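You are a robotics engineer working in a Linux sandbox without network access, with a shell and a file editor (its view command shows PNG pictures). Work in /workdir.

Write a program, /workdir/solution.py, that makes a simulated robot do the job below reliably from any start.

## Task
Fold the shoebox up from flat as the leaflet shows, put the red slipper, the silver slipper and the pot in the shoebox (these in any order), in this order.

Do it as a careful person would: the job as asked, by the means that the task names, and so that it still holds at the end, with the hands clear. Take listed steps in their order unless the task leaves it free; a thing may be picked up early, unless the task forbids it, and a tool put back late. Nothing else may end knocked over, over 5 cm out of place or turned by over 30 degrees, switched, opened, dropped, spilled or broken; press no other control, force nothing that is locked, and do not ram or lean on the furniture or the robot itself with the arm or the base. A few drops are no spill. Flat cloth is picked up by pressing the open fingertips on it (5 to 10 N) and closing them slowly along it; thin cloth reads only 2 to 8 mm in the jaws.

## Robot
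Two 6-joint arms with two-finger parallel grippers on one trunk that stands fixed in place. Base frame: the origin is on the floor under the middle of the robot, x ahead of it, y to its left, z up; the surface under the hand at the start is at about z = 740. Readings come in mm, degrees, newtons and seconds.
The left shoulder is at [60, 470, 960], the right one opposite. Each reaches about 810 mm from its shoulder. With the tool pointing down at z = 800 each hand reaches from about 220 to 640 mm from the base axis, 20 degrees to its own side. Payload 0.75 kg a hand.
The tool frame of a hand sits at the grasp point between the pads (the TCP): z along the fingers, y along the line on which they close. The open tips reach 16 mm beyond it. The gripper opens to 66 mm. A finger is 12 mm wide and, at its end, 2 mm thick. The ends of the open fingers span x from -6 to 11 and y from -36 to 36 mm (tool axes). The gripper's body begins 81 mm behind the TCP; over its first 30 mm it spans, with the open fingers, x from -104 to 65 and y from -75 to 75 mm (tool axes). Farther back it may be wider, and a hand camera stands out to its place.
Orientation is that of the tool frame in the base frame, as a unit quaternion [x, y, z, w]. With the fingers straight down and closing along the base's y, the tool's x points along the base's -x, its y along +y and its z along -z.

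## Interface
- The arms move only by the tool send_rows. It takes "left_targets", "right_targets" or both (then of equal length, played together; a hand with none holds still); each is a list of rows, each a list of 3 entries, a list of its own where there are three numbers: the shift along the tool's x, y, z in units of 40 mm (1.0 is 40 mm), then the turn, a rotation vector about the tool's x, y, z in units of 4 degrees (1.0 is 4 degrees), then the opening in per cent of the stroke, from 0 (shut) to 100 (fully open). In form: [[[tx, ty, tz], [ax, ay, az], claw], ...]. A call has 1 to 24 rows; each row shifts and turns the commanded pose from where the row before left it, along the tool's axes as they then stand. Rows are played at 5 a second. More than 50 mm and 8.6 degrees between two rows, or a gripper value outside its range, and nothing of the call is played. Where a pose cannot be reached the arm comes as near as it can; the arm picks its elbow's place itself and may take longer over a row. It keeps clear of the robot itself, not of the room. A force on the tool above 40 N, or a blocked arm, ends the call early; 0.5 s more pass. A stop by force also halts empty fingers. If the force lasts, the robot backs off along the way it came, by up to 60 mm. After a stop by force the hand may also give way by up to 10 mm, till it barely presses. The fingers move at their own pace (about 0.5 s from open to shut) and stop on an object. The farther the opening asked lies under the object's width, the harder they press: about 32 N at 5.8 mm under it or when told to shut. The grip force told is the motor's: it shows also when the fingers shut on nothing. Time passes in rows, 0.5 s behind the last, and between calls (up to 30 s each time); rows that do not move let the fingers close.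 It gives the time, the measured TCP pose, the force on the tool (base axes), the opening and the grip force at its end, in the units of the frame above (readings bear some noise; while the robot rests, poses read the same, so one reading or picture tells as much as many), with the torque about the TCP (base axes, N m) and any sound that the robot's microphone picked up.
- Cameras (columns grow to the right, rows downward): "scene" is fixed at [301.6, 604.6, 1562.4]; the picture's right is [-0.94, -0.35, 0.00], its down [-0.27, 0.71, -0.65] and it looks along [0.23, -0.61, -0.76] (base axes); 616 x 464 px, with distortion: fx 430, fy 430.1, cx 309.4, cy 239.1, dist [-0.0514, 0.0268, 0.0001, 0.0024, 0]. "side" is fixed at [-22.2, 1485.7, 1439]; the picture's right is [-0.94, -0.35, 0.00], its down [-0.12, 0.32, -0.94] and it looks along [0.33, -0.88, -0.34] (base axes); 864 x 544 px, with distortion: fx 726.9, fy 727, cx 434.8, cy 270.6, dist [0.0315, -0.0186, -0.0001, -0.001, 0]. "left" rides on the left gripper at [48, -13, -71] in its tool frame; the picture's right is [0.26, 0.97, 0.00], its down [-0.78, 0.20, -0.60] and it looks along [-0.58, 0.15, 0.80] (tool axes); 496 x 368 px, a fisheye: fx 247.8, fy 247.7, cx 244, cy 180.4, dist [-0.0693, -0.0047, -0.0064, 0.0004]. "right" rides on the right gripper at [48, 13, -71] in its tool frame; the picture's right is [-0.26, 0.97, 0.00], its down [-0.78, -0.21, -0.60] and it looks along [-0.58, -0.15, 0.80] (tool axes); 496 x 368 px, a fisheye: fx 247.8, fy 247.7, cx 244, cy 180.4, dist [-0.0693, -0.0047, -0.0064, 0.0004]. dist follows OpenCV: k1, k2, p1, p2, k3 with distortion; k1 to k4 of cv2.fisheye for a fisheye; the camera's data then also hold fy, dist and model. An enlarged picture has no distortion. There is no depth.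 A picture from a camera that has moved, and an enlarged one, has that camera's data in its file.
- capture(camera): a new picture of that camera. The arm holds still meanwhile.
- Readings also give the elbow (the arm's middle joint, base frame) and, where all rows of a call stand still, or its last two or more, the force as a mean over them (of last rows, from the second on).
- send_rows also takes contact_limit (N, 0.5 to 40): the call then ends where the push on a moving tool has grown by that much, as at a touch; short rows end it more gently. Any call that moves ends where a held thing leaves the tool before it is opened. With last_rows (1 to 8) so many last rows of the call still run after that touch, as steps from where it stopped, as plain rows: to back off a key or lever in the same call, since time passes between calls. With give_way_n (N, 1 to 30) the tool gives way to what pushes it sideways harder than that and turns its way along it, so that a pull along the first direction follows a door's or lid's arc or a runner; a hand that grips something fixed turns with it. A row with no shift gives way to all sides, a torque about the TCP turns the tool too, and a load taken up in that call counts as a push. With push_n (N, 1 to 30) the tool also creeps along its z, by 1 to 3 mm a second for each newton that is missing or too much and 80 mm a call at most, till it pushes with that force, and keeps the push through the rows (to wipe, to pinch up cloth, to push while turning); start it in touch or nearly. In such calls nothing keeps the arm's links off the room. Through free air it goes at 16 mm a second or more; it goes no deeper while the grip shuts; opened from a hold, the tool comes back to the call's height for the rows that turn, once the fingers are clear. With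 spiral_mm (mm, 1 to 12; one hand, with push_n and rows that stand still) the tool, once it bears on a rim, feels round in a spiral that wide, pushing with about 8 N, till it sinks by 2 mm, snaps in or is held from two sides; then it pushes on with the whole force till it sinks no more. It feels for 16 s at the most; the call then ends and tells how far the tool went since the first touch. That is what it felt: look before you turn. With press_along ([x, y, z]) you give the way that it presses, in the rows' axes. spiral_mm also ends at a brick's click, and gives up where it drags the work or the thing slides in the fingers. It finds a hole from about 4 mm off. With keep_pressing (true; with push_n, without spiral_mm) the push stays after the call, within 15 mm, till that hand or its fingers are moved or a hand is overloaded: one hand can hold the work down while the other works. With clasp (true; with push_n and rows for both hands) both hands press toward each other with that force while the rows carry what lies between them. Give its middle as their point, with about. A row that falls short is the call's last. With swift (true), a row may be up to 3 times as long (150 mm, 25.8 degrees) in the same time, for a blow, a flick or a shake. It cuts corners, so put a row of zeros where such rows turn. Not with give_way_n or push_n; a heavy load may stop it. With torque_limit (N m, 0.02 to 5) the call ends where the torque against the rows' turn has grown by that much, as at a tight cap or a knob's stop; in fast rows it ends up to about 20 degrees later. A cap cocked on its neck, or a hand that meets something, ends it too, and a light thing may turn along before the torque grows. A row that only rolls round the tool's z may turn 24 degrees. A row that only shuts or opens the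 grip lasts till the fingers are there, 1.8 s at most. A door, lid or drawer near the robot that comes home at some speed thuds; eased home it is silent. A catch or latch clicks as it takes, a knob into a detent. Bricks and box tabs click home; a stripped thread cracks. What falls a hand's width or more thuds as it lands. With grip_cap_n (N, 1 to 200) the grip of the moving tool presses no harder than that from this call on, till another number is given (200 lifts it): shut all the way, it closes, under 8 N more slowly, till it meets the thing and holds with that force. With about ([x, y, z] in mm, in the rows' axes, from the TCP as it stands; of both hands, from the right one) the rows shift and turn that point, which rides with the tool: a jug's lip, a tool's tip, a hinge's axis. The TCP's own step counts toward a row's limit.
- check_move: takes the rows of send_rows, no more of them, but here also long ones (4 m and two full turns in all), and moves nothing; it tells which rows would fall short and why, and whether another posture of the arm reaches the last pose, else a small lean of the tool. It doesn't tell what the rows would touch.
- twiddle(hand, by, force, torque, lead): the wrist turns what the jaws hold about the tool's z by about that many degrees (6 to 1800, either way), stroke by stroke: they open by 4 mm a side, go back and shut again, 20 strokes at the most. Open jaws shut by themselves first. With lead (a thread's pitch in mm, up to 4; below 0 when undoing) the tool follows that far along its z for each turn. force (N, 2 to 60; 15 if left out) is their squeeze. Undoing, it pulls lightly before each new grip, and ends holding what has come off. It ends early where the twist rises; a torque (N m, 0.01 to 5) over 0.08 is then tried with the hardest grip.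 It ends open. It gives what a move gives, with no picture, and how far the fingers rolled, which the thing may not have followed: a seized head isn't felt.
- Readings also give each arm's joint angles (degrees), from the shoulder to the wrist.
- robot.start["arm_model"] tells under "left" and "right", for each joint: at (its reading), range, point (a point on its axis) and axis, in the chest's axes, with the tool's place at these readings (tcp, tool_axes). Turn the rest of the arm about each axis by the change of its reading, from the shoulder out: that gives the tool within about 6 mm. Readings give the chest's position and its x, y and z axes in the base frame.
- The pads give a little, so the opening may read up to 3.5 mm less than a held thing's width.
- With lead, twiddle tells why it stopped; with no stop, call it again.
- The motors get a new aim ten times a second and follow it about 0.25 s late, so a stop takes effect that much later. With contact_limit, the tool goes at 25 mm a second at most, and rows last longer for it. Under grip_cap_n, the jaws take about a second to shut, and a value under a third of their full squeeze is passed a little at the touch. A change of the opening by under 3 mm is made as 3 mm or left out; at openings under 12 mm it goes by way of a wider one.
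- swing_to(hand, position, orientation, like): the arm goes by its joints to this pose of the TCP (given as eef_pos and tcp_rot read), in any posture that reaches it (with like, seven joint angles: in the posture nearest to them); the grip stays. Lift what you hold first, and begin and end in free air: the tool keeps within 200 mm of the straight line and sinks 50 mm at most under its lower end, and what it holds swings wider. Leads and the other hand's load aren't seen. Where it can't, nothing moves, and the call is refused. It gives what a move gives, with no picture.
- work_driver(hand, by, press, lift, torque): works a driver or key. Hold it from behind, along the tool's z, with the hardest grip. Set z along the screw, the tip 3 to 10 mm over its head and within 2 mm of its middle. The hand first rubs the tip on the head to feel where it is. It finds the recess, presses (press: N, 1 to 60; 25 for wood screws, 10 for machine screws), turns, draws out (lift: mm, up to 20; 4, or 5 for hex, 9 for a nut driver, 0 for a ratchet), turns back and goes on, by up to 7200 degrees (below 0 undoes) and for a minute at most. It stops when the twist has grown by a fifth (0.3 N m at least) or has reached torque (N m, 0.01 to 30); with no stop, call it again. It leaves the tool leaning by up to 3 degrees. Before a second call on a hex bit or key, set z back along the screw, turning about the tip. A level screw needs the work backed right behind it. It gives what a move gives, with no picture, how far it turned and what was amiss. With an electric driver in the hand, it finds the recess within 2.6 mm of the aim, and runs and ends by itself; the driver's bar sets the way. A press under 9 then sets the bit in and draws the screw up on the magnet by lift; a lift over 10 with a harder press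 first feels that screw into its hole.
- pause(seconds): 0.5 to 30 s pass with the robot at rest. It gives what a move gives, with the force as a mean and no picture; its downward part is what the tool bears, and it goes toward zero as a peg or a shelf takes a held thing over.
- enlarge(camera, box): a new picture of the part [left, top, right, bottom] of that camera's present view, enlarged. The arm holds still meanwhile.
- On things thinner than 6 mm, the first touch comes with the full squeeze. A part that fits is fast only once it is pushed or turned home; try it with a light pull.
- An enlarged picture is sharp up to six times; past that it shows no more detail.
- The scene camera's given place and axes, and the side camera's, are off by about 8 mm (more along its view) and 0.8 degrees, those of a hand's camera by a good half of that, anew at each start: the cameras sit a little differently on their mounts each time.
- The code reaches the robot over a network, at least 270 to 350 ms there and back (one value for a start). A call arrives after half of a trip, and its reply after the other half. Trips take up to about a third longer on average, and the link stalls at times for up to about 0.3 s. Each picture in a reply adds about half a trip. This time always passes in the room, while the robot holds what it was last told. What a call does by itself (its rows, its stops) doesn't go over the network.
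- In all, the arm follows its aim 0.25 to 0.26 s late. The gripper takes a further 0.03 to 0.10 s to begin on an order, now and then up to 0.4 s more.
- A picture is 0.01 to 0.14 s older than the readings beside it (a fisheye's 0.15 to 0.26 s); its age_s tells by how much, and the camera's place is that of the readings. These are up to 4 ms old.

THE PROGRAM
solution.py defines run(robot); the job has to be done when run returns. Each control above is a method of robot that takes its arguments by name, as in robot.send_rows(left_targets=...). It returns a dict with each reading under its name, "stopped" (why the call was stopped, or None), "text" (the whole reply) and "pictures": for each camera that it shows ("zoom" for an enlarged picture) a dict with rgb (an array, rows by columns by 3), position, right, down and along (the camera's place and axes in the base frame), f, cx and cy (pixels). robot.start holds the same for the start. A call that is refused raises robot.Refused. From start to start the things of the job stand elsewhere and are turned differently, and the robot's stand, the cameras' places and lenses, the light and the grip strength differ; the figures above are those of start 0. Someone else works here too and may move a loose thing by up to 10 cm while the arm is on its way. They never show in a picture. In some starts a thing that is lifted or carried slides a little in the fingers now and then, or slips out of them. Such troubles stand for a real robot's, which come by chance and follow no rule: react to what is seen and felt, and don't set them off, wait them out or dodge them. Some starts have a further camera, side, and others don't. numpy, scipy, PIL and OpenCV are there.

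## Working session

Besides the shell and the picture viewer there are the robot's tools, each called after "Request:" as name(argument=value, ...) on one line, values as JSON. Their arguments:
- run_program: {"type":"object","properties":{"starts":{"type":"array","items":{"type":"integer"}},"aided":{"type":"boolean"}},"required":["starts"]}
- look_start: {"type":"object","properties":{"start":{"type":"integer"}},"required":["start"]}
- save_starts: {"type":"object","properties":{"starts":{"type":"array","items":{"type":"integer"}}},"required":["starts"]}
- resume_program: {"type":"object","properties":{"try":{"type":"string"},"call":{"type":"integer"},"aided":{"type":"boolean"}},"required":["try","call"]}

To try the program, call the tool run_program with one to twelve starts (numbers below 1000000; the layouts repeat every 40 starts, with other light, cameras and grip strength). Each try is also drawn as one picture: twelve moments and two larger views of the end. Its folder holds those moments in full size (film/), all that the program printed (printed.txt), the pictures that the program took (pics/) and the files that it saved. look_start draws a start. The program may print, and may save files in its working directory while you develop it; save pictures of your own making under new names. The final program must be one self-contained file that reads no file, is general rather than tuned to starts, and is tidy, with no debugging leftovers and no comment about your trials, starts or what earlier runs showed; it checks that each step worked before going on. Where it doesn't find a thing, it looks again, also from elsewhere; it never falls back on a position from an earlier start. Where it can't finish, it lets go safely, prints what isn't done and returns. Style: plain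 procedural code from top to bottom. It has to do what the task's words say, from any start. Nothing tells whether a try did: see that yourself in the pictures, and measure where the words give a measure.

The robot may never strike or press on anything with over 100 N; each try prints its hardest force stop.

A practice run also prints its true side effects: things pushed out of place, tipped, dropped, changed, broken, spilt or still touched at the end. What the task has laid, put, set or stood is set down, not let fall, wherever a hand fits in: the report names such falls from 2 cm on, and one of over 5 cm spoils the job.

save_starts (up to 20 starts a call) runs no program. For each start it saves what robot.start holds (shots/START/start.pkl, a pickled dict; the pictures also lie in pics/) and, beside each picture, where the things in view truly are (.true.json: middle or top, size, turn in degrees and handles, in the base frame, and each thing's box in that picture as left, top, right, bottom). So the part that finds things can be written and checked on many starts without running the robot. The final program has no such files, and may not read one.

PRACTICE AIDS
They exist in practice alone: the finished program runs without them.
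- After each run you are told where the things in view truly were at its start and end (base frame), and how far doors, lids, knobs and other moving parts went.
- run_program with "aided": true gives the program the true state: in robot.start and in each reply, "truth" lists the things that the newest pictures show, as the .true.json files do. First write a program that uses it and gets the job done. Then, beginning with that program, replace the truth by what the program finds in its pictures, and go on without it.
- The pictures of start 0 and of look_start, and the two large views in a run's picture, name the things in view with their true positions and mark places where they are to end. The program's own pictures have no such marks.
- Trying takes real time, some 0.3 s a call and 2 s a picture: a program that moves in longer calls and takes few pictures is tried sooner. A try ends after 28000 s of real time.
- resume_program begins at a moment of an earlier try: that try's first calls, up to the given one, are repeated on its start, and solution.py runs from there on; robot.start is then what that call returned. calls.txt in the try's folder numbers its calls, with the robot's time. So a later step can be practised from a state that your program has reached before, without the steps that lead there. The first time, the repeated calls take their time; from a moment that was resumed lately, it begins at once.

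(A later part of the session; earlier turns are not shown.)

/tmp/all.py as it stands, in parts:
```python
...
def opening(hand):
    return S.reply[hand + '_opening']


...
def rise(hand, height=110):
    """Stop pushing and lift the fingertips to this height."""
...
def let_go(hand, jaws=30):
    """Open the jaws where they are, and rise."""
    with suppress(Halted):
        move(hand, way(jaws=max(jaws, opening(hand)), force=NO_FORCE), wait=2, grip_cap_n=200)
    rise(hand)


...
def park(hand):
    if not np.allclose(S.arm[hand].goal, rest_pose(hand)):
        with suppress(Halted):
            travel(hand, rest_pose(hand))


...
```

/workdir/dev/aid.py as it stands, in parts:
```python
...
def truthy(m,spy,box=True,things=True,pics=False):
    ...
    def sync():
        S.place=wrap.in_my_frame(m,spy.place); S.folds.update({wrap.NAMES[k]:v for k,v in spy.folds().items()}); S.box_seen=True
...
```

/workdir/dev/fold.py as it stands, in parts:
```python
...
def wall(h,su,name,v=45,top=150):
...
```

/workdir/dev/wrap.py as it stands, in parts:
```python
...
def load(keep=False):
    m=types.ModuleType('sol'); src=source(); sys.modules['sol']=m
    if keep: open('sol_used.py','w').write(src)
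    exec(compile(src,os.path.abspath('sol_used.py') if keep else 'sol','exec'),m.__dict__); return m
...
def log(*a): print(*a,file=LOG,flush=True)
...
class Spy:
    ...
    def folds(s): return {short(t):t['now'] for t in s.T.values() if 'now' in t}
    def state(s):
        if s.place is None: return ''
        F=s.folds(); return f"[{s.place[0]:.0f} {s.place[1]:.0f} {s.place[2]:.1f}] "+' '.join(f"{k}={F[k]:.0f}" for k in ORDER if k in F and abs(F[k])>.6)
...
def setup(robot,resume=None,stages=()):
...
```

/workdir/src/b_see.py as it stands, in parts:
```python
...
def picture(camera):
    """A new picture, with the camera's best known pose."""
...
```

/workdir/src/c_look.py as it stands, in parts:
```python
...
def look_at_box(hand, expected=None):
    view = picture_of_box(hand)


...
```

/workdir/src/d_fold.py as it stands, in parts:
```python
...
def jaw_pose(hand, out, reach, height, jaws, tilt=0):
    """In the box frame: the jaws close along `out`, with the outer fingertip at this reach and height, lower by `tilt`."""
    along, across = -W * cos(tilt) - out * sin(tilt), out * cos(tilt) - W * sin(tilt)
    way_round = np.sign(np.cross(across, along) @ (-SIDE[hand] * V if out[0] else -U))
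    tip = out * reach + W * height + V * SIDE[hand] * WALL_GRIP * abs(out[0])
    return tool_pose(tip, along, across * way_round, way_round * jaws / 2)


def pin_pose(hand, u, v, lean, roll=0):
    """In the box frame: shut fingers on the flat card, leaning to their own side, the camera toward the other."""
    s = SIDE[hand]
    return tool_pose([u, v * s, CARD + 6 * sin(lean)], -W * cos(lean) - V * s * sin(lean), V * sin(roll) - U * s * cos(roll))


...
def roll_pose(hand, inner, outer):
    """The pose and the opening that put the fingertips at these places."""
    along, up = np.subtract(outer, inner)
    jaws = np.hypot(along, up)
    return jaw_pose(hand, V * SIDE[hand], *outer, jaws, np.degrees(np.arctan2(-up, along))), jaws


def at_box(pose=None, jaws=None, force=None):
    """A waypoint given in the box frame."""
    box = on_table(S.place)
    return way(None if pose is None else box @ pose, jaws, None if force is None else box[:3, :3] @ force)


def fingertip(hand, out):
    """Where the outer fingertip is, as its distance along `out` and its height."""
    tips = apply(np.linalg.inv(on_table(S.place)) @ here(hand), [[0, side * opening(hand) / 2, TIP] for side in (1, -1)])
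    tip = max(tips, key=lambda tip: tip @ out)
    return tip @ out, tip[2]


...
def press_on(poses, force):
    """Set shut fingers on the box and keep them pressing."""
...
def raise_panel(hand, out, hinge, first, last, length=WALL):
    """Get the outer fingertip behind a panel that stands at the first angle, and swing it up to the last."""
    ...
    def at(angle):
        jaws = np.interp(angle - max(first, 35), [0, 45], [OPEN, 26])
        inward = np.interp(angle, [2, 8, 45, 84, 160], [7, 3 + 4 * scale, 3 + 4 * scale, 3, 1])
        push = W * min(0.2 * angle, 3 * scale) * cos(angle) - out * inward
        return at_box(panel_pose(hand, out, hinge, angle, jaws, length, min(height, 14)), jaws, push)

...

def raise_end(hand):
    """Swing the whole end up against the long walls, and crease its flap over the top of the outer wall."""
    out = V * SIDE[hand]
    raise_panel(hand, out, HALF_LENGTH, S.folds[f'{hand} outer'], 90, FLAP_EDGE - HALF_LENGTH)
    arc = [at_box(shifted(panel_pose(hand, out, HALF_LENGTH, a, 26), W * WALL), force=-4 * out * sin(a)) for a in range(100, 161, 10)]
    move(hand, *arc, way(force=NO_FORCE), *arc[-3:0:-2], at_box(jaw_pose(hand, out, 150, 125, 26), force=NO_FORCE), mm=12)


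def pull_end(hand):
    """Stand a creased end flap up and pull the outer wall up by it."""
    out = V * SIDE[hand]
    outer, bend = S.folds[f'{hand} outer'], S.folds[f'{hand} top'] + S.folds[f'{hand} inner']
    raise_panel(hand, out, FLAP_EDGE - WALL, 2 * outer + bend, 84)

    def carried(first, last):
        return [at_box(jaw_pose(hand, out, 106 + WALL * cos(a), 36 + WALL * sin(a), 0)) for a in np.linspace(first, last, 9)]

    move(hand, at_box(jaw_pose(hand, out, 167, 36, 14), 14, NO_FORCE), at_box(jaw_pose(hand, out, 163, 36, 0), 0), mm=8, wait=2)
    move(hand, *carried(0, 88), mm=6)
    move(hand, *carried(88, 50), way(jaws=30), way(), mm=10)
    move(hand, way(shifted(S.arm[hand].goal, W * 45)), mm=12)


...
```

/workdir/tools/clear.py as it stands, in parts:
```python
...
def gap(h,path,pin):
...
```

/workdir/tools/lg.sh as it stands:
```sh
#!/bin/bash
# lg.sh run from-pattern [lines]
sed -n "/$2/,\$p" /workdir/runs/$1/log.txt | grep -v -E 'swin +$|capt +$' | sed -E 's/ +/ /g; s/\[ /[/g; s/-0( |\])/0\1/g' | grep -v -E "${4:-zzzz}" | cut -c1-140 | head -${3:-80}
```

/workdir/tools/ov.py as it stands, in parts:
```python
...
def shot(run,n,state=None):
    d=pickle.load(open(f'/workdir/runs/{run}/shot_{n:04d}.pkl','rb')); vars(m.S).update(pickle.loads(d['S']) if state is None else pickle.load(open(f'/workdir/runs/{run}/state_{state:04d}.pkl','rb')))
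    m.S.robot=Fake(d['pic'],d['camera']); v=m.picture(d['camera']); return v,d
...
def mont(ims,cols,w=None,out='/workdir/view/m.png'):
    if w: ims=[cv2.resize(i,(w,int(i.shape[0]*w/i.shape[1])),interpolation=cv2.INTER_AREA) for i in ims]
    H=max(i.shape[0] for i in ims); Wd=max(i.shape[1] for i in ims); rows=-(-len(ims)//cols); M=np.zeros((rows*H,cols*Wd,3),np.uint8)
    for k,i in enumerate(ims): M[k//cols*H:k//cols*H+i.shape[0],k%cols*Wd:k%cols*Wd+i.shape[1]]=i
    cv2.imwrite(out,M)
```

```bash
cd /workdir; tools/lg.sh 039_start39 '> raise_end' 110 | sed -E 's/(FW|BW|[LR][FB]E)=-?[0-9]+ ?//g'
```

```text
> raise_end @230 [372 -8 4.3] LWT=1 RWT=1
#231 424s loosen_edge:851 R[0 0 0] F[7 6 -1] o61.8/0 
#233 428s meet_edge:840 R[-1 0 0] F[2 0 3] o61.8/0 
#234 430s meet_edge:841 R[-1 1 0] F[-8 -13 8] o63.1/4 
#235 433s loosen_edge:854 R[-1 2 0] F[-8 -12 11] o62.5/2 [372_-8_4.2] RWT=2 RIW=2 
#236 435s loosen_edge:855 R[-1 1 0] F[6 6 -5] o65.5/0 RWT=1 RIW=1 
#237 436s meet_edge:840 R[0 1 0] F[6 4 -4] o65.5/0 
#238 439s meet_edge:841 R[0 0 0] F[-5 -12 12] o65.9/1 
#239 440s raise_panel:870 R[0 2 0] F[3 0 1] o65.7/1 
#240 442s raise_panel:881 R[0 2 -1] F[0 -4 -6] o65.9/2 ROW=1 
#241 443s raise_panel:881 R[0 2 -1] F[-1 -5 -6] o65.9/2 ROW=2 RWT=2 RIW=2 
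#242 445s raise_panel:881 R[1 2 -2] F[-2 -6 -6] o65.9/1 [372_-7_4.2] RWT=4 RIW=4 
#243 446s raise_panel:881 R[1 2 0] F[1 -3 -5] o65.9/1 [372_-7_4.7] ROW=4 RWT=7 RIW=7 
#244 448s raise_panel:881 R[1 2 1] F[-2 -4 -5] o65.9/1 ROW=8 RWT=10 RIW=9 
#245 449s raise_panel:881 R[1 4 2] F[-1 -3 -5] o65.9/1 ROW=15 RWT=13 RIW=12 
#246 450s raise_panel:881 R[1 4 1] F[0 -1 -6] o65.5/0 ROW=28 RWT=11 RIW=10 
#247 452s raise_panel:881 R[0 3 -1] F[-2 -5 -3] o54.3/0 ROW=41 RWT=10 
#248 454s raise_panel:881 R[1 4 1] F[-5 -7 0] o43.3/1 ROW=53 RIW=9 
#249 455s raise_panel:881 R[1 3 2] F[-6 -7 0] o33.6/0 ROW=65 RWT=9 RIW=8 
#250 456s raise_panel:881 R[-1 3 0] F[-6 -9 0] o25.8/0 ROW=78 RWT=8 RIW=7 
#251 458s raise_panel:881 R[0 2 -1] F[-6 -9 0] o25.8/0 ROW=85 RWT=7 RIW=6 
#252 459s raise_end:918 R[0 2 1] F[-7 -10 2] o26.0/0 ROW=91 RWT=16 RIW=14 
#253 461s raise_end:918 R[1 3 1] F[-6 -8 2] o25.8/0 RWT=45 
#254 462s raise_end:918 R[0 2 1] F[7 9 -2] o25.8/0 ROW=90 RWT=42 RIW=8 
#255 465s raise_end:918 R[-1 1 0] F[7 8 -2] o25.8/0 ROW=48 RWT=23 RIW=1 
< raise_end @255 -> None est [364.3 -9.4 4.5] [372 -7 4.7] LWT=1 ROW=48 RWT=23 RIW=1
> roll_end @255 [372 -7 4.7] LWT=1 ROW=48 RWT=23 RIW=1
#256 468s roll_end:941 R[-2 0 -1] F[2 1 4] o59.7/0 
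#257 474s roll_end:943 R[1 -1 0] F[-4 -5 4] o53.4/0 ROW=93 RWT=67 RIW=11 
#258 476s roll_end:943 R[0 2 1] F[-5 -6 3] o39.5/0 ROW=88 RWT=91 RIW=37 
#259 479s roll_end:943 R[0 2 3] F[-6 -6 3] o25.6/0 ROW=90 RWT=103 RIW=58 
#260 482s roll_end:946 R[-1 7 2] F[8 15 -6] o6.3/22 RWT=73 RIW=107 
#261 483s roll_end:947 R[-1 0 0] F[6 8 -3] o24.3/0 ROW=89 RWT=76 RIW=98 
< roll_end @261 -> None est [364.3 -9.4 4.5] [372 -7 4.7] ROW=89 RWT=76 RIW=98
#262 485s picture_of_box:733 R[0 0 -1] F[0 1 -4] o24.3/0 ROW=52 RWT=55 RIW=58 
#263 486s picture_of_box:733 R[0 0 1] F[3 3 -3] o65.9/0 
#264 488s picture_of_box:733 swin [372_-7_4.6] 
#267 492s L[0 0 -2] F[-1 1 -4] o3.0/0 [372_-7_4.7] 
#269 496s press_on:829 R[0 -1 0] F[3 2 -2] o2.1/0 
#271 500s press_on:831 R[-1 1 0] F[2 2 4] o2.1/0 [372_-8_4.5] ROW=50 RWT=56 RIW=60 
#272 502s press_on:832 R[-1 0 -2] F[6 7 18] o2.1/0 [371_-19_4.3] ROW=49 RIW=58 
#273 503s picture_of_box:733 L[-1 1 0] F[7 -3 1] o65.9/0 
> pull_end @276 [371 -19 4.3] ROW=49 RWT=56 RIW=58
#277 508s loosen_edge:851 L[0 -1 -2] F[-5 5 -1] o61.9/0 
#278 510s loosen_edge:851 swin [371_-19_4.4] 
#279 512s meet_edge:840 L[0 0 1] F[1 -1 2] o61.9/0 [371_-19_4.5] 
#280 514s meet_edge:841 L[0 0 1] F[-10 17 11] o63.8/6 [370_-19_4.5] 
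#281 517s loosen_edge:854 L[0 0 0] F[-7 14 12] o63.1/3 [370_-19_4.2] LWT=2 LIW=2 
#282 519s loosen_edge:855 L[3 -1 1] F[6 -6 -5] o65.9/0 LWT=1 LIW=1 
#283 520s meet_edge:840 L[2 -1 1] F[6 -7 -4] o65.9/0 
#284 523s meet_edge:841 L[1 1 1] F[-5 13 12] o65.9/0 [370_-20_4.2] 
#285 524s raise_panel:870 L[2 0 1] F[3 1 1] o65.9/1 
#286 530s raise_panel:881 L[1 -2 0] F[-6 9 2] o26.8/1 [371_-20_4.1] LOW=8 LWT=17 LIW=60 
#287 532s pull_end:930 L[1 2 -1] F[2 -2 -4] o0.9/27 LWT=16 LIW=75 
#288 536s pull_end:931 L[1 1 2] F[-8 10 4] o0.9/27 [371_-21_4.1] LOW=84 LWT=1 LIW=6 RIW=57 
#289 539s pull_end:932 L[1 0 2] F[7 -8 -2] o29.8/0 LOW=44 LWT=6 LIW=30 
#290 541s pull_end:933 L[1 1 1] F[-1 1 -5] o29.8/0 [370_-21_4.1] LOW=40 LIW=29 RWT=54 
< pull_end @290 -> None est [363.1 -20.4 4.5] [370 -21 4.1] LOW=40 LWT=6 LIW=29 ROW=49 RWT=54 RIW=57
#291 544s L[2 0 0] F[2 0 3] o59.7/0 
#292 550s L[1 -3 27] F[-5 7 2] o52.6/0 LOW=90 LWT=18 LIW=77 RIW=56 
#293 553s L[2 -2 5] F[2 -2 2] o24.3/2 LWT=32 LIW=120 ROW=48 STOP stopped in row 9 (left hand): the h
#294 554s R[-2 -2 -2] F[2 1 19] o2.1/0 
#295 556s L[-1 -1 -1] F[-5 7 3] o27.0/0 LWT=30 LIW=125 
#296 557s L[-2 -1 0] F[-7 7 3] o24.3/1 LWT=32 LIW=128 
#297 559s L[-2 -1 -2] F[6 -11 -5] o13.5/1 LWT=48 LIW=127 
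#298 561s L[-2 -2 -2] F[7 -13 0] o5.5/9 [370_-20_4.1] LWT=53 
#299 562s L[-2 -2 -2] F[8 -13 0] o5.7/9 LWT=54 LIW=126 
#300 564s L[-2 -2 -2] F[10 -16 2] o5.7/9 [370_-20_4.2] LIW=125 
#301 565s L[-2 -2 -3] F[9 -15 5] o5.7/9 LWT=55 LIW=124 
#302 567s L[-3 0 -2] F[-6 8 2] o12.9/0 [369_-20_4.2] LWT=50 
#303 570s L[-2 -2 -2] F[6 -13 -1] o5.5/12 LWT=54 LIW=126 
#304 571s L[-2 -2 -2] F[9 -14 0] o5.5/11 
#305 572s L[-3 -2 -2] F[5 -12 0] o5.5/11 [369_-19_4.2] LIW=125 
#306 573s L[-3 -2 -2] F[11 -17 8] o5.5/12 [369_-19_4.3] LWT=55 
#307 576s L[-2 0 -1] F[-6 8 2] o12.7/1 LWT=51 LIW=124 
#308 578s L[-2 -1 -1] F[6 -11 -1] o5.3/15 LWT=53 LIW=126 
#309 579s L[-3 -1 -1] F[9 -15 0] o5.3/15 LWT=54 
#310 580s L[-3 -1 -1] F[8 -15 2] o5.3/16 
#311 581s L[-3 -1 -2] F[12 -18 6] o5.5/16 [369_-19_4.5] LIW=125 
#312 584s L[-2 1 -1] F[-5 7 2] o13.7/0 [369_-19_4.7] LWT=50 
#313 586s L[-2 -1 -1] F[8 -12 1] o5.1/22 LWT=54 LIW=126 
#314 587s L[-3 0 -1] F[1 -5 -1] o5.3/23 [368_-19_4.8] 
#315 588s L[-4 0 -1] F[7 -12 3] o5.3/23 [368_-18_4.9] 
#316 589s L[-4 0 -1] F[8 -15 8] o5.3/23 LIW=125 
#317 592s L[-3 0 -1] F[-5 8 4] o13.5/1 LWT=48 LIW=124 
#318 594s let_go:340 L[-3 -1 -1] F[-4 5 3] o30.6/0 LWT=45 LIW=117 
#319 596s let_go:341 L[-2 0 -2] F[-1 1 -5] o30.4/0 LOW=51 LWT=30 LIW=75 
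#320 597s picture_of_box:733 L[-2 0 -1] F[1 -2 -4] o65.9/0 
#321 599s picture_of_box:733 swin 
```

```bash
cd /workdir; cat runs/032_start39/calls.txt | tail -14 | cut -c1-250; python - <<'EOF'
import pickle
R=pickle.load(open('/workdir/runs/032_start39/rec.pkl','rb'))
print(type(R),len(R))
for r in R[:9]:
    if isinstance(r,(tuple,list)): 
        for x in r:
            if isinstance(x,dict) and 'text' in x:
                print(x.get('time'),x.get('heard'),x.get('left_opening'),x.get('left_finger_force'),[(t['name'][8:],t['now']) for t in x.get('truth',[]) if 'now' in t and 'left' in t['name'] and 'ear' not in t['name']])
    else: print(r.keys() if isinstance(r,dict) else r)
EOF
python - <<'EOF'
import json
d=json.load(open('/workdir/shots/39/pics/000_scene.true.json')) if __import__('os').path.exists('/workdir/shots/39/pics/000_scene.true.json') else None
import glob
f=glob.glob('/workdir/shots/39/**/*scene*.true.json',recursive=True)[0]; d=json.load(open(f))
for t in (d if isinstance(d,list) else d.get('things',d)):
    if 'left inner' in t['name'] or 'left wall top' in t['name'] or t['name'] in('shoebox','shoebox inside'): print(t)
EOF
```

```text
195 485.9 s send_rows
196 487.6 s send_rows
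197 489.5 s send_rows
198 491.5 s send_rows
199 493.2 s send_rows
200 495.7 s send_rows
201 497.4 s send_rows
202 499.3 s send_rows
203 500.6 s send_rows
204 501.0 s capture
205 502.9 s send_rows
206 505.6 s send_rows
207 506.0 s capture
208 506.6 s capture
<class 'list'> 208
dict_keys(['n', 'name', 'tag', 'r', 'cmd', 'grip'])
dict_keys(['n', 'name', 'tag', 'r', 'cmd', 'grip', 'st'])
dict_keys(['n', 'name', 'tag', 'r', 'cmd', 'grip', 'st'])
dict_keys(['n', 'name', 'tag', 'r', 'cmd', 'grip', 'st'])
dict_keys(['n', 'name', 'tag', 'r', 'cmd', 'grip', 'st'])
dict_keys(['n', 'name', 'tag', 'r', 'cmd', 'grip', 'st'])
dict_keys(['n', 'name', 'tag', 'r', 'cmd', 'grip', 'st'])
dict_keys(['n', 'name', 'tag', 'r', 'cmd', 'grip', 'st'])
dict_keys(['n', 'name', 'tag', 'r', 'cmd', 'grip', 'st'])
{'name': 'shoebox', 'centre': [411.0, -17.0, 741.0], 'size': [211.0, 152.0, 2.0], 'yaw': -91.0, 'tilt': 0, 'foot_top_z': [740.0, 742.0], 'box': [276, 207, 369, 299]}
{'name': 'shoebox inside', 'top': [415.0, -17.0, 742.0], 'size': [172.0, 126.0], 'yaw': -91.0}
{'name': 'shoebox left wall top', 'centre': [415.0, 148.0, 741.0], 'moves': 'turns', 'axis': [1.0, -0.02, 0.0], 'pivot': [415.0, 146.0, 741.0], 'now': 0.0, 'shut_open': [90.0, 0.0], 'box': [272, 188, 333, 200]}
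{'name': 'shoebox left inner wall', 'centre': [416.0, 178.0, 741.0], 'handles': [[416.0, 199.0, 741.0]], 'moves': 'turns', 'axis': [1.0, -0.02, 0.0], 'pivot': [415.0, 150.0, 741.0], 'now': 0.0, 'shut_open': [90.0, 0.0], 'box': [269, 172, 333, 198]}
```

```bash
cd /workdir; python - <<'EOF'
import pickle
R=pickle.load(open('/workdir/runs/032_start39/rec.pkl','rb'))
for r in R[195:207]:
    x=r['r']; print(r['n'],r['tag'],x.get('heard'),x.get('left_opening'),x.get('left_finger_force'),x.get('left_force'),x.get('stopped'))
    if 'click' in x.get('text',''): print([l for l in x['text'].split('\n') if 'click' in l])
EOF
cat > /tmp/v.py <<'EOF'
import sys; sys.path.insert(0,'/workdir/tools')
from ov import *
import glob
ims=[]
for f in sorted(glob.glob('/workdir/runs/032_start39/pics/*left.png'))[-2:]: print(f); ims.append(cv2.resize(cv2.imread(f),None,fx=1.6,fy=1.6,interpolation=cv2.INTER_CUBIC))
for n in (265,321,322):
    try: v,d=shot('039_start39',n); ims.append(cv2.resize(v.lens['rgb'][...,::-1],None,fx=1.6,fy=1.6,interpolation=cv2.INTER_CUBIC)); print(n,d['camera'])
    except Exception as e: pass
mont(ims,2)
EOF
python /tmp/v.py
```

```text
196 roll(82, 20) None 23.8 2.0 [-6.1, 7.3, 5.4] None
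197 low None 24.5 1.2 [-6.0, 7.4, 4.0] None
198 close20 None 19.8 0.7 [-4.4, 5.2, -0.4] stopped in row 3 (left hand): the held thing left the tool; the commanded pose is now the measured one
199 close16 None 14.2 4.5 [-4.8, 4.6, 0.1] stopped in row 3 (left hand): the held thing left the tool; the commanded pose is now the measured one
200 close12 None 13.1 3.5 [-4.2, 4.4, 0.5] stopped in row 5 (left hand): the held thing left the tool; the commanded pose is now the measured one
201 close8 None 7.6 1.5 [5.0, -5.6, 0.3] None
202 close4 click, click 6.1 11.1 [7.0, -8.1, -5.8] None
['heard: click, click']
203 close0 None 5.7 26.6 [7.4, -9.8, -6.2] None
204  None None None None None
205 open None 19.6 0.1 [7.3, -7.0, -3.9] None
206 up None 19.6 0.1 [-0.4, 1.5, -5.0] None
207  None None None None None
/workdir/runs/032_start39/pics/250_left.png
/workdir/runs/032_start39/pics/254_left.png
265 right
322 left
```

View /workdir/view/m.png

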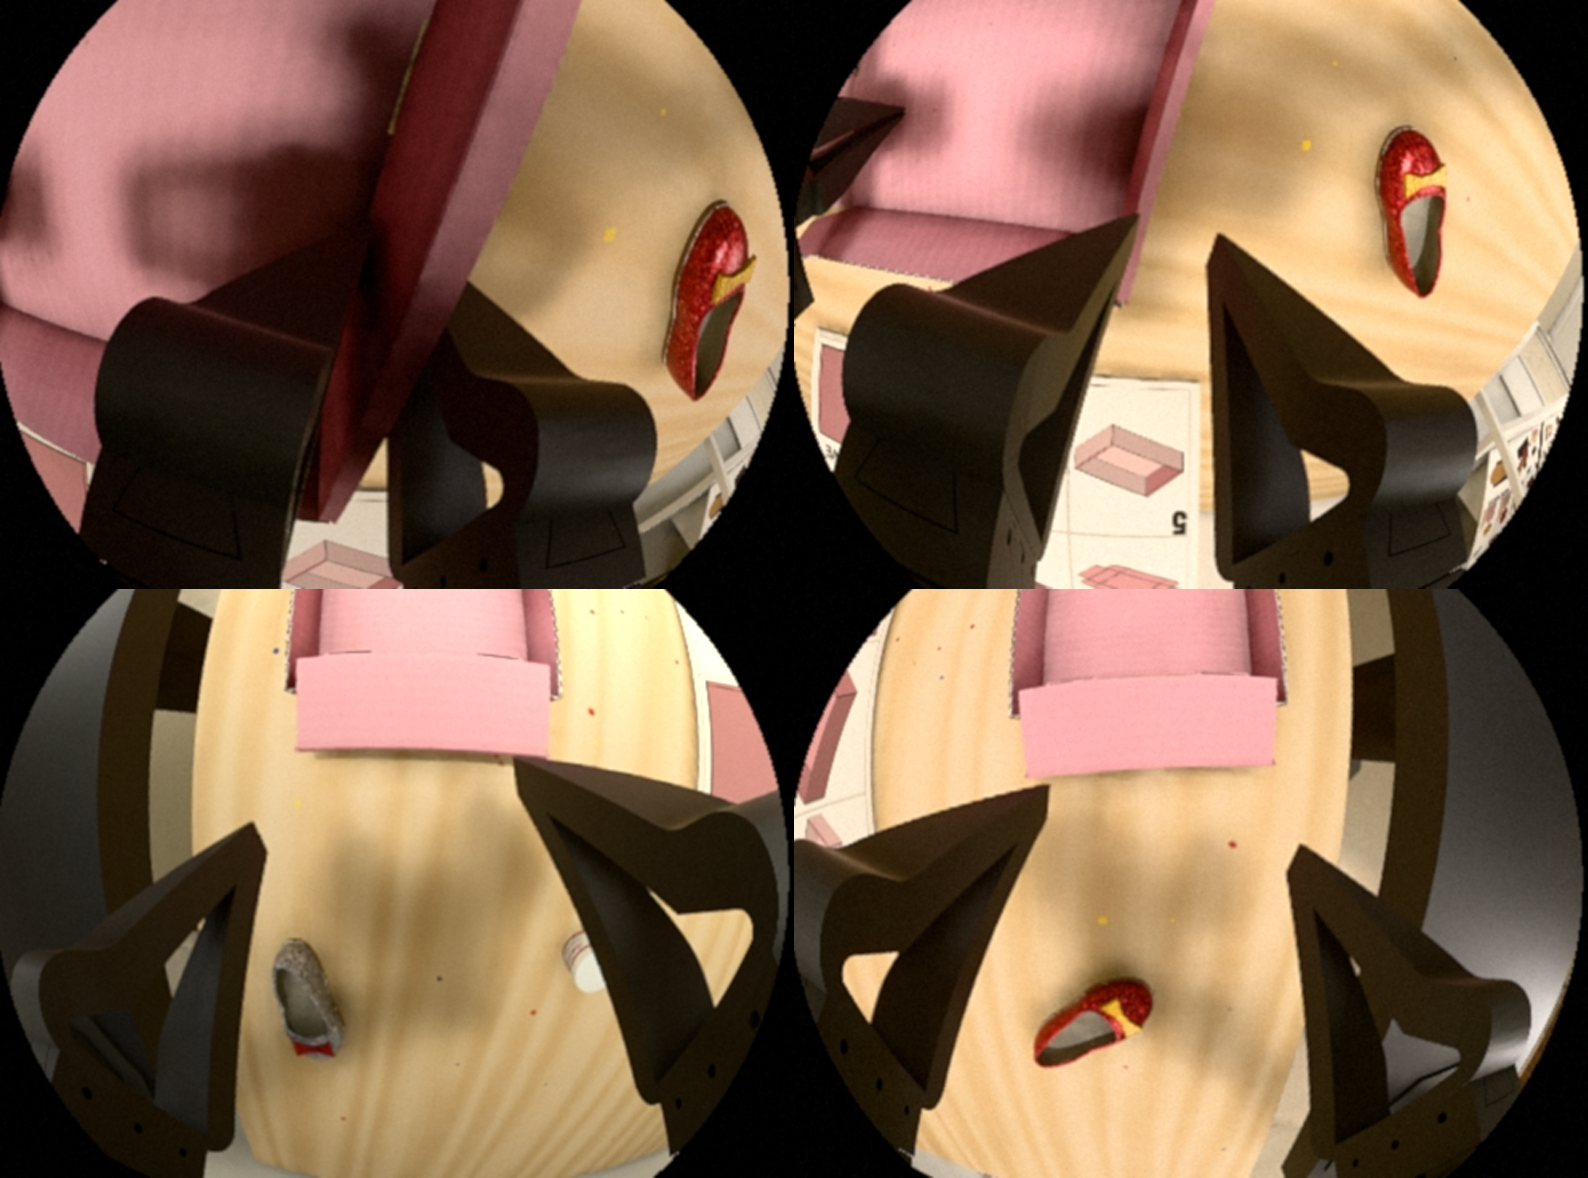

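```bash
cd /workdir; cat > solution.py <<'EOF'
import sys; sys.path.insert(0,'/workdir/dev')
import wrap, aid, numpy as np
from wrap import log
def run(robot):
    m,spy=wrap.setup(robot,resume=('039_start39',255),stages=())
    aid.truthy(m,spy,pics=True); S=m.S; U,V,W=np.eye(3); way,at_box=m.way,m.at_box
    m.picture('scene'); m.sync(); h='right'; out=-V; mv=m.move
    class Done(Exception): pass
    def go(tag,*w,**k):
        try: mv(h,*w,**k)
        except m.Halted as e: log('RES halted',e)
        F=spy.folds(); t=m.fingertip(h,out); r=S.reply
        log(f"RES {tag:14s} {F['ROW']:.1f} {F['RWT']:.1f} {F['RIW']:.1f} sum {F['RWT']+F['RIW']:.1f} o{m.opening(h):.1f}/{r[h+'_finger_force']:.1f} tip {t[0]:.1f},{t[1]:.1f} boxz {spy.T['shoebox']['centre'][2]} {S.heard}")
        if S.heard: raise Done
    def P(v,z,j,t,jaws=None,force=None): return at_box(m.jaw_pose(h,out,v,z,j,t),j if jaws is None else jaws,force)
    def roll():
        S.heard=''; poses=[at_box(*m.roll_pose(h,*t)) for t in m.ROLL]
        m.rise(h,130); mv(h,*poses[:2],mm=20,grip_cap_n=200); go('roll',*poses[2:],mm=6,degrees=3)
    try:
        roll()
        for j in (21,17,14,11,8): go(f'j{j}',P(108.5,10,j,-8),mm=2,wait=2)
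        for z in (8,6,4): go(f'z{z}',P(108.5,z,8,-8),mm=1,wait=1)
        go('open14',P(108.5,12,14,-8),mm=2,wait=2)
        go('cap6',P(107,12,7,-8,0),wait=4,grip_cap_n=6)
        go('down8',way(force=-8*W),wait=2); go('down16',way(force=-16*W),wait=2)
        go('up',P(107,20,7,-8,0,0*W),mm=2,wait=2)
        go('open14',P(108.5,12,14,-8),mm=2,wait=2,grip_cap_n=200)
        for t in (-14,-20):
            go(f't{t}',P(111,10,16,t),mm=2,degrees=2,wait=2)
            for j in (12,9): go(f't{t} j{j}',P(111,10,j,t),mm=2,wait=2)
        go('open',P(109,12,18,0),mm=2,degrees=3,wait=2)
        for j in (14,11,8,0): go(f't0 j{j}',P(107,10,max(j,7),0,j),mm=2,wait=2)
        go('up',P(107,20,7,0,0,0*W),mm=2,wait=2)
    except Done: pass
    m.let_go(h,24); m.picture('scene'); log('RES end',spy.state())
EOF
```

```text
(no output)
```

Request:
resume_program(try="039_start39", call=255, aided=true)

```text
start 39: the program ran to its end; ended at 533 s after 37 calls; force stops 1, the hardest at 40 N; side effects: shoebox is still touched; picture: runs/040_start39/film.png
truly, at the start (base frame, mm): shoebox middle [411.0, -17.0, 741.0], turned -91.0 degrees; red slipper middle [403.0, 336.0, 758.0], turned -56.0 degrees; shoebox inside top [415.0, -17.0, 742.0], turned -91.0 degrees; silver slipper middle [327.0, -298.0, 758.0], turned 14.0 degrees; pot middle [534.0, -286.0, 759.0], turned -86.0 degrees; shoebox left front ear middle [311.0, 123.0, 741.0], turned to 0.0 degrees (shut 90.0, open 0.0); shoebox right front ear middle [305.0, -152.0, 741.0], turned to 0.0 degrees (shut 90.0, open 0.0); shoebox right outer wall middle [408.0, -152.0, 741.0], turned to 0.0 degrees (shut 90.0, open 0.0); shoebox right wall top middle [407.0, -182.0, 741.0], turned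 to 0.0 degrees (shut 90.0, open 0.0); shoebox front wall middle [307.0, -15.0, 741.0], turned to 0.0 degrees (shut 90.0, open 0.0); shoebox right inner wall middle [407.0, -213.0, 741.0], turned to 0.0 degrees (shut 90.0, open 0.0); shoebox left outer wall middle [414.0, 117.0, 741.0], turned to 0.0 degrees (shut 90.0, open 0.0); shoebox left wall top middle [415.0, 148.0, 741.0], turned to 0.0 degrees (shut 90.0, open 0.0); shoebox left inner wall middle [416.0, 178.0, 741.0], turned to 0.0 degrees (shut 90.0, open 0.0); shoebox right back ear middle [511.0, -157.0, 741.0], turned to 0.0 degrees (shut 90.0, open 0.0); shoebox left back ear middle [517.0, 118.0, 741.0], turned to 0.0 degrees (shut 90.0, open 0.0)
truly, at the end (base frame, mm): shoebox middle [370.0, -9.0, 741.0], turned -86.0 degrees; red slipper middle [403.0, 336.0, 758.0], turned -56.0 degrees; shoebox inside top [374.0, -8.0, 742.0], turned -86.0 degrees; silver slipper middle [309.0, -364.0, 758.0], turned 13.0 degrees; pot middle [534.0, -286.0, 759.0], turned -86.0 degrees; shoebox right inner wall middle [377.0, -122.0, 799.0], turned to 66.4 degrees (shut 90.0, open 0.0); shoebox left front ear middle [319.0, 98.0, 771.0], turned to 80.2 degrees (shut 90.0, open 0.0); shoebox left back ear middle [408.0, 104.0, 771.0], turned to 79.4 degrees (shut 90.0, open 0.0); shoebox left outer wall middle [362.0, 125.0, 741.0], turned to 0.7 degrees (shut 90.0, open 0.0); shoebox right wall top middle [379.0, -149.0, 788.0], turned to 44.0 degrees (shut 90.0, open 0.0); shoebox front wall middle [292.0, -14.0, 769.0], turned to 84.9 degrees (shut 90.0, open 0.0); shoebox right outer wall middle [378.0, -132.0, 763.0], turned to 51.7 degrees (shut 90.0, open 0.0); shoebox right front ear middle [332.0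, -118.0, 771.0], turned to 84.2 degrees (shut 90.0, open 0.0); shoebox back wall middle [449.0, -4.0, 769.0], turned to 84.9 degrees (shut 90.0, open 0.0); shoebox right back ear middle [421.0, -113.0, 771.0], turned to 84.2 degrees (shut 90.0, open 0.0); shoebox left wall top middle [360.0, 156.0, 742.0], turned to 0.6 degrees (shut 90.0, open 0.0)
truly, parts that move: shoebox left front ear turns from 90 (shut) to 0 (open) degrees: 0 at the start, 0 to 80.3 on the way, 80.2 at the end; shoebox right front ear turns from 90 (shut) to 0 (open) degrees: 0 at the start, 0 to 108 on the way, 84.2 at the end; shoebox right outer wall turns from 90 (shut) to 0 (open) degrees: 0 at the start, -0.1 to 92.6 on the way, 51.7 at the end; shoebox right wall top turns from 90 (shut) to 0 (open) degrees: 0 at the start, 0 to 82.2 on the way, 44 at the end; shoebox front wall turns from 90 (shut) to 0 (open) degrees: 0 at the start, 0 to 89.6 on the way, 84.9 at the end; shoebox right inner wall turns from 90 (shut) to 0 (open) degrees: 0 at the start, 0 to 111.6 on the way, 66.4 at the end; shoebox left outer wall turns from 90 (shut) to 0 (open) degrees: 0 at the start, 0 to 1 on the way, 0.7 at the end; shoebox left wall top turns from 90 (shut) to 0 (open) degrees: 0 at the start, 0 to 0.7 on the way, 0.6 at the end
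```

```bash
cd /workdir; grep -E 'RES|STOP' runs/040_start39/log.txt | cut -c1-150
```

```text
RES roll           88.9 81.2 82.1 sum 163.3 o25.8/0.2 tip 108.7,11.9 boxz 741.0 
RES j21            89.3 82.2 84.4 sum 166.6 o21.1/0.6 tip 107.1,11.3 boxz 741.0 
RES j17            89.2 76.0 94.9 sum 170.9 o17.5/0.4 tip 107.4,11.5 boxz 741.0 
RES j14            90.4 74.1 99.8 sum 173.9 o12.9/2.4 tip 105.6,11.4 boxz 741.0 
RES j11            89.6 73.1 104.2 sum 177.3 o11.0/0.7 tip 106.9,10.7 boxz 741.0 
RES j8             90.4 72.6 107.6 sum 180.2 o6.8/11.9 tip 105.4,10.5 boxz 741.0 
RES z8             89.8 73.1 107.1 sum 180.2 o8.2/1.1 tip 106.5,9.8 boxz 741.0 
RES z6             89.8 73.3 107.0 sum 180.3 o8.2/1.8 tip 106.7,7.9 boxz 741.0 
RES z4             89.8 73.5 106.8 sum 180.3 o8.2/1.8 tip 106.8,5.4 boxz 741.0 
RES open14         89.7 73.0 105.9 sum 178.9 o14.2/0.7 tip 106.7,11.7 boxz 741.0 
RES cap6           90.4 72.7 107.6 sum 180.3 o6.8/10.7 tip 105.5,11.6 boxz 741.0 
RES down8          90.4 72.6 107.6 sum 180.2 o6.7/9.7 tip 105.4,11.5 boxz 741.0 
RES down16         90.4 72.7 107.6 sum 180.3 o6.7/10.6 tip 105.4,11.3 boxz 741.0 
RES up             90.4 71.9 108.3 sum 180.2 o6.7/9.8 tip 106.1,14.0 boxz 742.0 
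RES open14         90.1 70.8 102.4 sum 173.2 o13.9/1.3 tip 106.7,12.9 boxz 741.0 
RES t-14           90.5 71.8 105.2 sum 177.0 o15.4/3.1 tip 110.9,11.9 boxz 741.0 
#276 508s   R[1 0 2] F[3 3 4] o11.2/23 [371_-8_3.9] RFE=90 RBE=90 RWT=69 RIW=111 STOP stopped in row 3 (right hand): the held thing left the tool; the
RES t-14 j12       90.5 68.5 111.6 sum 180.1 o11.0/22.7 tip 109.9,12.0 boxz 741.0 
RES t-14 j9        90.4 68.5 111.6 sum 180.1 o11.4/11.8 tip 110.2,12.0 boxz 741.0 
RES t-20           90.5 72.8 107.5 sum 180.3 o18.4/13.3 tip 116.3,9.8 boxz 741.0 
RES t-20 j12       90.5 71.4 108.8 sum 180.2 o17.5/26.6 tip 115.7,10.3 boxz 741.0 
RES t-20 j9        90.5 70.0 110.1 sum 180.1 o16.9/27.0 tip 115.1,10.9 boxz 742.0 
RES open           89.4 67.5 104.1 sum 171.6 o18.1/0.3 tip 109.3,9.7 boxz 741.0 
RES t0 j14         89.5 70.0 105.1 sum 175.1 o14.2/0.4 tip 108.2,6.4 boxz 741.0 
RES t0 j11         89.7 71.1 106.8 sum 177.9 o11.4/0.2 tip 107.8,6.4 boxz 741.0 
RES t0 j8          89.8 71.7 108.5 sum 180.2 o9.3/1.7 tip 108.0,6.4 boxz 741.0 
RES t0 j0          89.8 71.7 108.5 sum 180.2 o5.3/26.7 tip 104.9,6.8 boxz 741.0 
RES up             89.8 70.9 109.3 sum 180.2 o5.3/26.7 tip 105.5,10.3 boxz 743.0 
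#289 529s let_go:340  R[-3  0 -4] F[-2 -4  2] o24.5/0 ROW=89 RWT=66 RIW=102 STOP stopped in row 1 (left hand): the force on the tool passed its limit 
RES end [370 -9 3.6] FW=85 BW=85 LFE=80 LBE=79 RFE=84 RBE=84 LOW=1 ROW=52 RWT=44 RIW=66
```

```bash
cd /workdir; python - <<'EOF'
p='/workdir/src/d_fold.py'; s=open(p).read()
a=s.index("def raise_end"); b=s.index("def pull_end")
s=s[:a]+'''def raise_end(hand):
    """Swing the whole end up against the long walls, and crease its flap over the top of the outer wall."""
    out = V * SIDE[hand]
    raise_panel(hand, out, HALF_LENGTH, S.folds[f'{hand} outer'], 90, FLAP_EDGE - HALF_LENGTH)

    def at(angle, push):
        pose = jaw_pose(hand, out, HALF_LENGTH + 20 * cos(angle) + sin(angle), WALL + 1 + 20 * sin(angle) - cos(angle), OPEN, 12)
        return at_box(pose, OPEN, push * (W * cos(angle) - out * sin(angle)) - 3 * out)

    move(hand, at(90, 0), *(at(angle, np.interp(angle, [90, 150, 195], [5, 7, 12])) for angle in range(105, 196, 15)), mm=6, wait=1)
    move(hand, at(170, 0), at(130, 0), at_box(jaw_pose(hand, out, 150, 115, OPEN, 20), force=NO_FORCE), mm=12)


'''+s[b:]
s=s.replace("[7, 3 + 4 * scale, 3 + 4 * scale, 3, 1])","[7, 1 + 6 * scale, 1 + 6 * scale, 3, 1])")
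open(p,'w').write(s)
EOF
cat > /tmp/c1.py <<'EOF'
import sys; sys.path.insert(0,'/workdir/tools')
from clear import *
h='left'; U,V,W=np.eye(3); pin=m.pin_pose('right',0,50,17); sin,cos=m.sin,m.cos
print(gap(h,[(m.jaw_pose(h,V,105.7+20*cos(a)+sin(a),58+20*sin(a)-cos(a),66,12),66) for a in range(105,196,15)],pin))
EOF
python /tmp/c1.py
cat > solution.py <<'EOF'
import sys; sys.path.insert(0,'/workdir/dev')
import wrap, aid, numpy as np, cv2
from wrap import log
def run(robot):
    m,spy=wrap.setup(robot,resume=('038_start39',229),stages=('raise_end',))
    aid.truthy(m,spy,pics=True); S=m.S; U,V,W=np.eye(3); way,at_box=m.way,m.at_box
    m.picture('scene'); m.sync(); mv=m.move
    def move(hand,*w,**k):
        if len(w)>5:
            n=3 if len(w)<10 else 6
            for i in range(0,len(w),n): mv(hand,*w[i:i+n],**k)
        else: mv(hand,*w,**k)
    m.move=move
    class Done(Exception): pass
    for h in ('right','left'):
        out=V*m.SIDE[h]; X=h[0].upper()
        def go(tag,*w,**k):
            try: mv(h,*w,**k)
            except m.Halted as e: log('RES halted',e)
            F=spy.folds(); t=m.fingertip(h,out); r=S.reply
            log(f"RES {tag:10s} {F[X+'OW']:.1f} {F[X+'WT']:.1f} {F[X+'IW']:.1f} sum {F[X+'WT']+F[X+'IW']:.1f} walls {F['FW']:.1f} {F['BW']:.1f} o{m.opening(h):.1f}/{r[h+'_finger_force']:.1f} tip {t[0]:.1f},{t[1]:.1f} {S.heard}")
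            if S.heard: raise Done
        def P(v,z,j,t,jaws=None,force=None): return at_box(m.jaw_pose(h,out,v,z,j,t),j if jaws is None else jaws,force)
        def roll():
            S.heard=''; poses=[at_box(*m.roll_pose(h,*t)) for t in m.ROLL]
            mv(h,*poses[:2],mm=20,grip_cap_n=200)
            for a,b in ((2,6),(6,8),(8,9),(9,10)): go('roll',*poses[a:b],mm=6,degrees=3)
        m.raise_end(h)
        try:
            roll()
            if h=='right':
                for j in (21,17,14,11,8): go(f'j{j}',P(108.5,10,j,-8),mm=2,wait=2)
            else:
                go('j18',P(108.5,12,18,-8),mm=2,wait=1)
                go('cap3',P(107,9,8,-8,0),wait=6,grip_cap_n=3)
            try: cv2.imwrite(f'zoom_{h}.png',robot.enlarge(camera=h,box=[170,0,330,120])['pictures']['zoom']['rgb'][...,::-1])
            except Exception as e: log('RES',e)
            go('cap8',P(107,9,8,-8,0),wait=3,grip_cap_n=8)
            go('full',P(107,9,8,-8,0),wait=3,grip_cap_n=200)
            go('open14',P(108.5,18,14,-8),mm=2,wait=2)
            go('cap4',P(107,18,7,-8,0),wait=4,grip_cap_n=4)
            go('down',P(107,6,7,-8,0,-14*W+6*out),mm=2,wait=2)
            go('full',way(force=0*W),wait=3,grip_cap_n=200)
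            go('up',P(107,24,7,-8,0,0*W),mm=2,wait=2)
            go('down',P(107,6,7,-8,0),mm=2,wait=2)
        except Done: pass
        m.let_go(h,24); m.look_at_box(h); log('RES end',spy.state())
        if h=='right':
            m.park('left'); m.press_on({'right':m.pin_pose('right',0,50,17)},20); m.look_at_box('left')
    m.park('left'); m.park('right')
EOF
```

```text
(26, 6, 'finger', 'cam')
```

Request:
resume_program(try="038_start39", call=229, aided=true)

```text
start 39: the program ran to its end; ended at 620 s after 99 calls; force stops 0; side effects: none; picture: runs/041_start39/film.png
truly, at the start (base frame, mm): shoebox middle [411.0, -17.0, 741.0], turned -91.0 degrees; red slipper middle [403.0, 336.0, 758.0], turned -56.0 degrees; shoebox inside top [415.0, -17.0, 742.0], turned -91.0 degrees; silver slipper middle [327.0, -298.0, 758.0], turned 14.0 degrees; pot middle [534.0, -286.0, 759.0], turned -86.0 degrees; shoebox left front ear middle [311.0, 123.0, 741.0], turned to 0.0 degrees (shut 90.0, open 0.0); shoebox right front ear middle [305.0, -152.0, 741.0], turned to 0.0 degrees (shut 90.0, open 0.0); shoebox right outer wall middle [408.0, -152.0, 741.0], turned to 0.0 degrees (shut 90.0, open 0.0); shoebox right wall top middle [407.0, -182.0, 741.0], turned to 0.0 degrees (shut 90.0, open 0.0); shoebox front wall middle [307.0, -15.0, 741.0], turned to 0.0 degrees (shut 90.0, open 0.0); shoebox right inner wall middle [407.0, -213.0, 741.0], turned to 0.0 degrees (shut 90.0, open 0.0); shoebox left outer wall middle [414.0, 117.0, 741.0], turned to 0.0 degrees (shut 90.0, open 0.0); shoebox left wall top middle [415.0, 148.0, 741.0], turned to 0.0 degrees (shut 90.0, open 0.0); shoebox left inner wall middle [416.0,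 178.0, 741.0], turned to 0.0 degrees (shut 90.0, open 0.0); shoebox right back ear middle [511.0, -157.0, 741.0], turned to 0.0 degrees (shut 90.0, open 0.0); shoebox left back ear middle [517.0, 118.0, 741.0], turned to 0.0 degrees (shut 90.0, open 0.0)
truly, at the end (base frame, mm): shoebox middle [375.0, -9.0, 741.0], turned -86.0 degrees; red slipper middle [403.0, 336.0, 758.0], turned -56.0 degrees; shoebox inside top [379.0, -9.0, 742.0], turned -86.0 degrees; silver slipper middle [309.0, -364.0, 758.0], turned 13.0 degrees; pot middle [534.0, -286.0, 759.0], turned -86.0 degrees; shoebox right inner wall middle [383.0, -126.0, 825.0], turned to 34.3 degrees (shut 90.0, open 0.0); shoebox right wall top middle [384.0, -136.0, 796.0], turned to 9.5 degrees (shut 90.0, open 0.0); shoebox left inner wall middle [367.0, 98.0, 831.0], turned to 1.2 degrees (shut 90.0, open 0.0); shoebox right front ear middle [324.0, -114.0, 781.0], turned to 93.4 degrees (shut 90.0, open 0.0); shoebox right outer wall middle [383.0, -125.0, 768.0], turned to 68.2 degrees (shut 90.0, open 0.0); shoebox left wall top middle [367.0, 98.0, 800.0], turned to 1.2 degrees (shut 90.0, open 0.0); shoebox right back ear middle [440.0, -105.0, 781.0], turned to 95.1 degrees (shut 90.0, open 0.0); shoebox left outer wall middle [367.0, 97.0, 770.0], turned to 88.3 degrees (shut 90.0, open 0.0); shoebox left front ear middle [310.0, 86.0, 781.0], turned to 97.1 degrees (shut 90.0, open 0.0); shoebox left back ear middle [426.0, 94.0, 781.0], turned to 97.1 degrees (shut 90.0, open 0.0); shoebox front wall middle [286.0, -15.0, 766.0], turned to 62.5 degrees (shut 90.0, open 0.0)
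truly, parts that move: shoebox left front ear turns from 90 (shut) to 0 (open) degrees: 0 at the start, 0 to 165.6 on the way, 97.1 at the end; shoebox right front ear turns from 90 (shut) to 0 (open) degrees: 0 at the start, 0 to 165.9 on the way, 93.4 at the end; shoebox right outer wall turns from 90 (shut) to 0 (open) degrees: 0 at the start, -0.1 to 151.8 on the way, 68.2 at the end; shoebox right wall top turns from 90 (shut) to 0 (open) degrees: 0 at the start, -1.5 to 22.9 on the way, 9.5 at the end; shoebox front wall turns from 90 (shut) to 0 (open) degrees: 0 at the start, 0 to 89.6 on the way, 62.5 at the end; shoebox right inner wall turns from 90 (shut) to 0 (open) degrees: 0 at the start, -2 to 60.8 on the way, 34.3 at the end; shoebox left outer wall turns from 90 (shut) to 0 (open) degrees: 0 at the start, -0.1 to 154.7 on the way, 88.3 at the end; shoebox left wall top turns from 90 (shut) to 0 (open) degrees: 0 at the start, -8 to 14.1 on the way, 1.2 at the end
```

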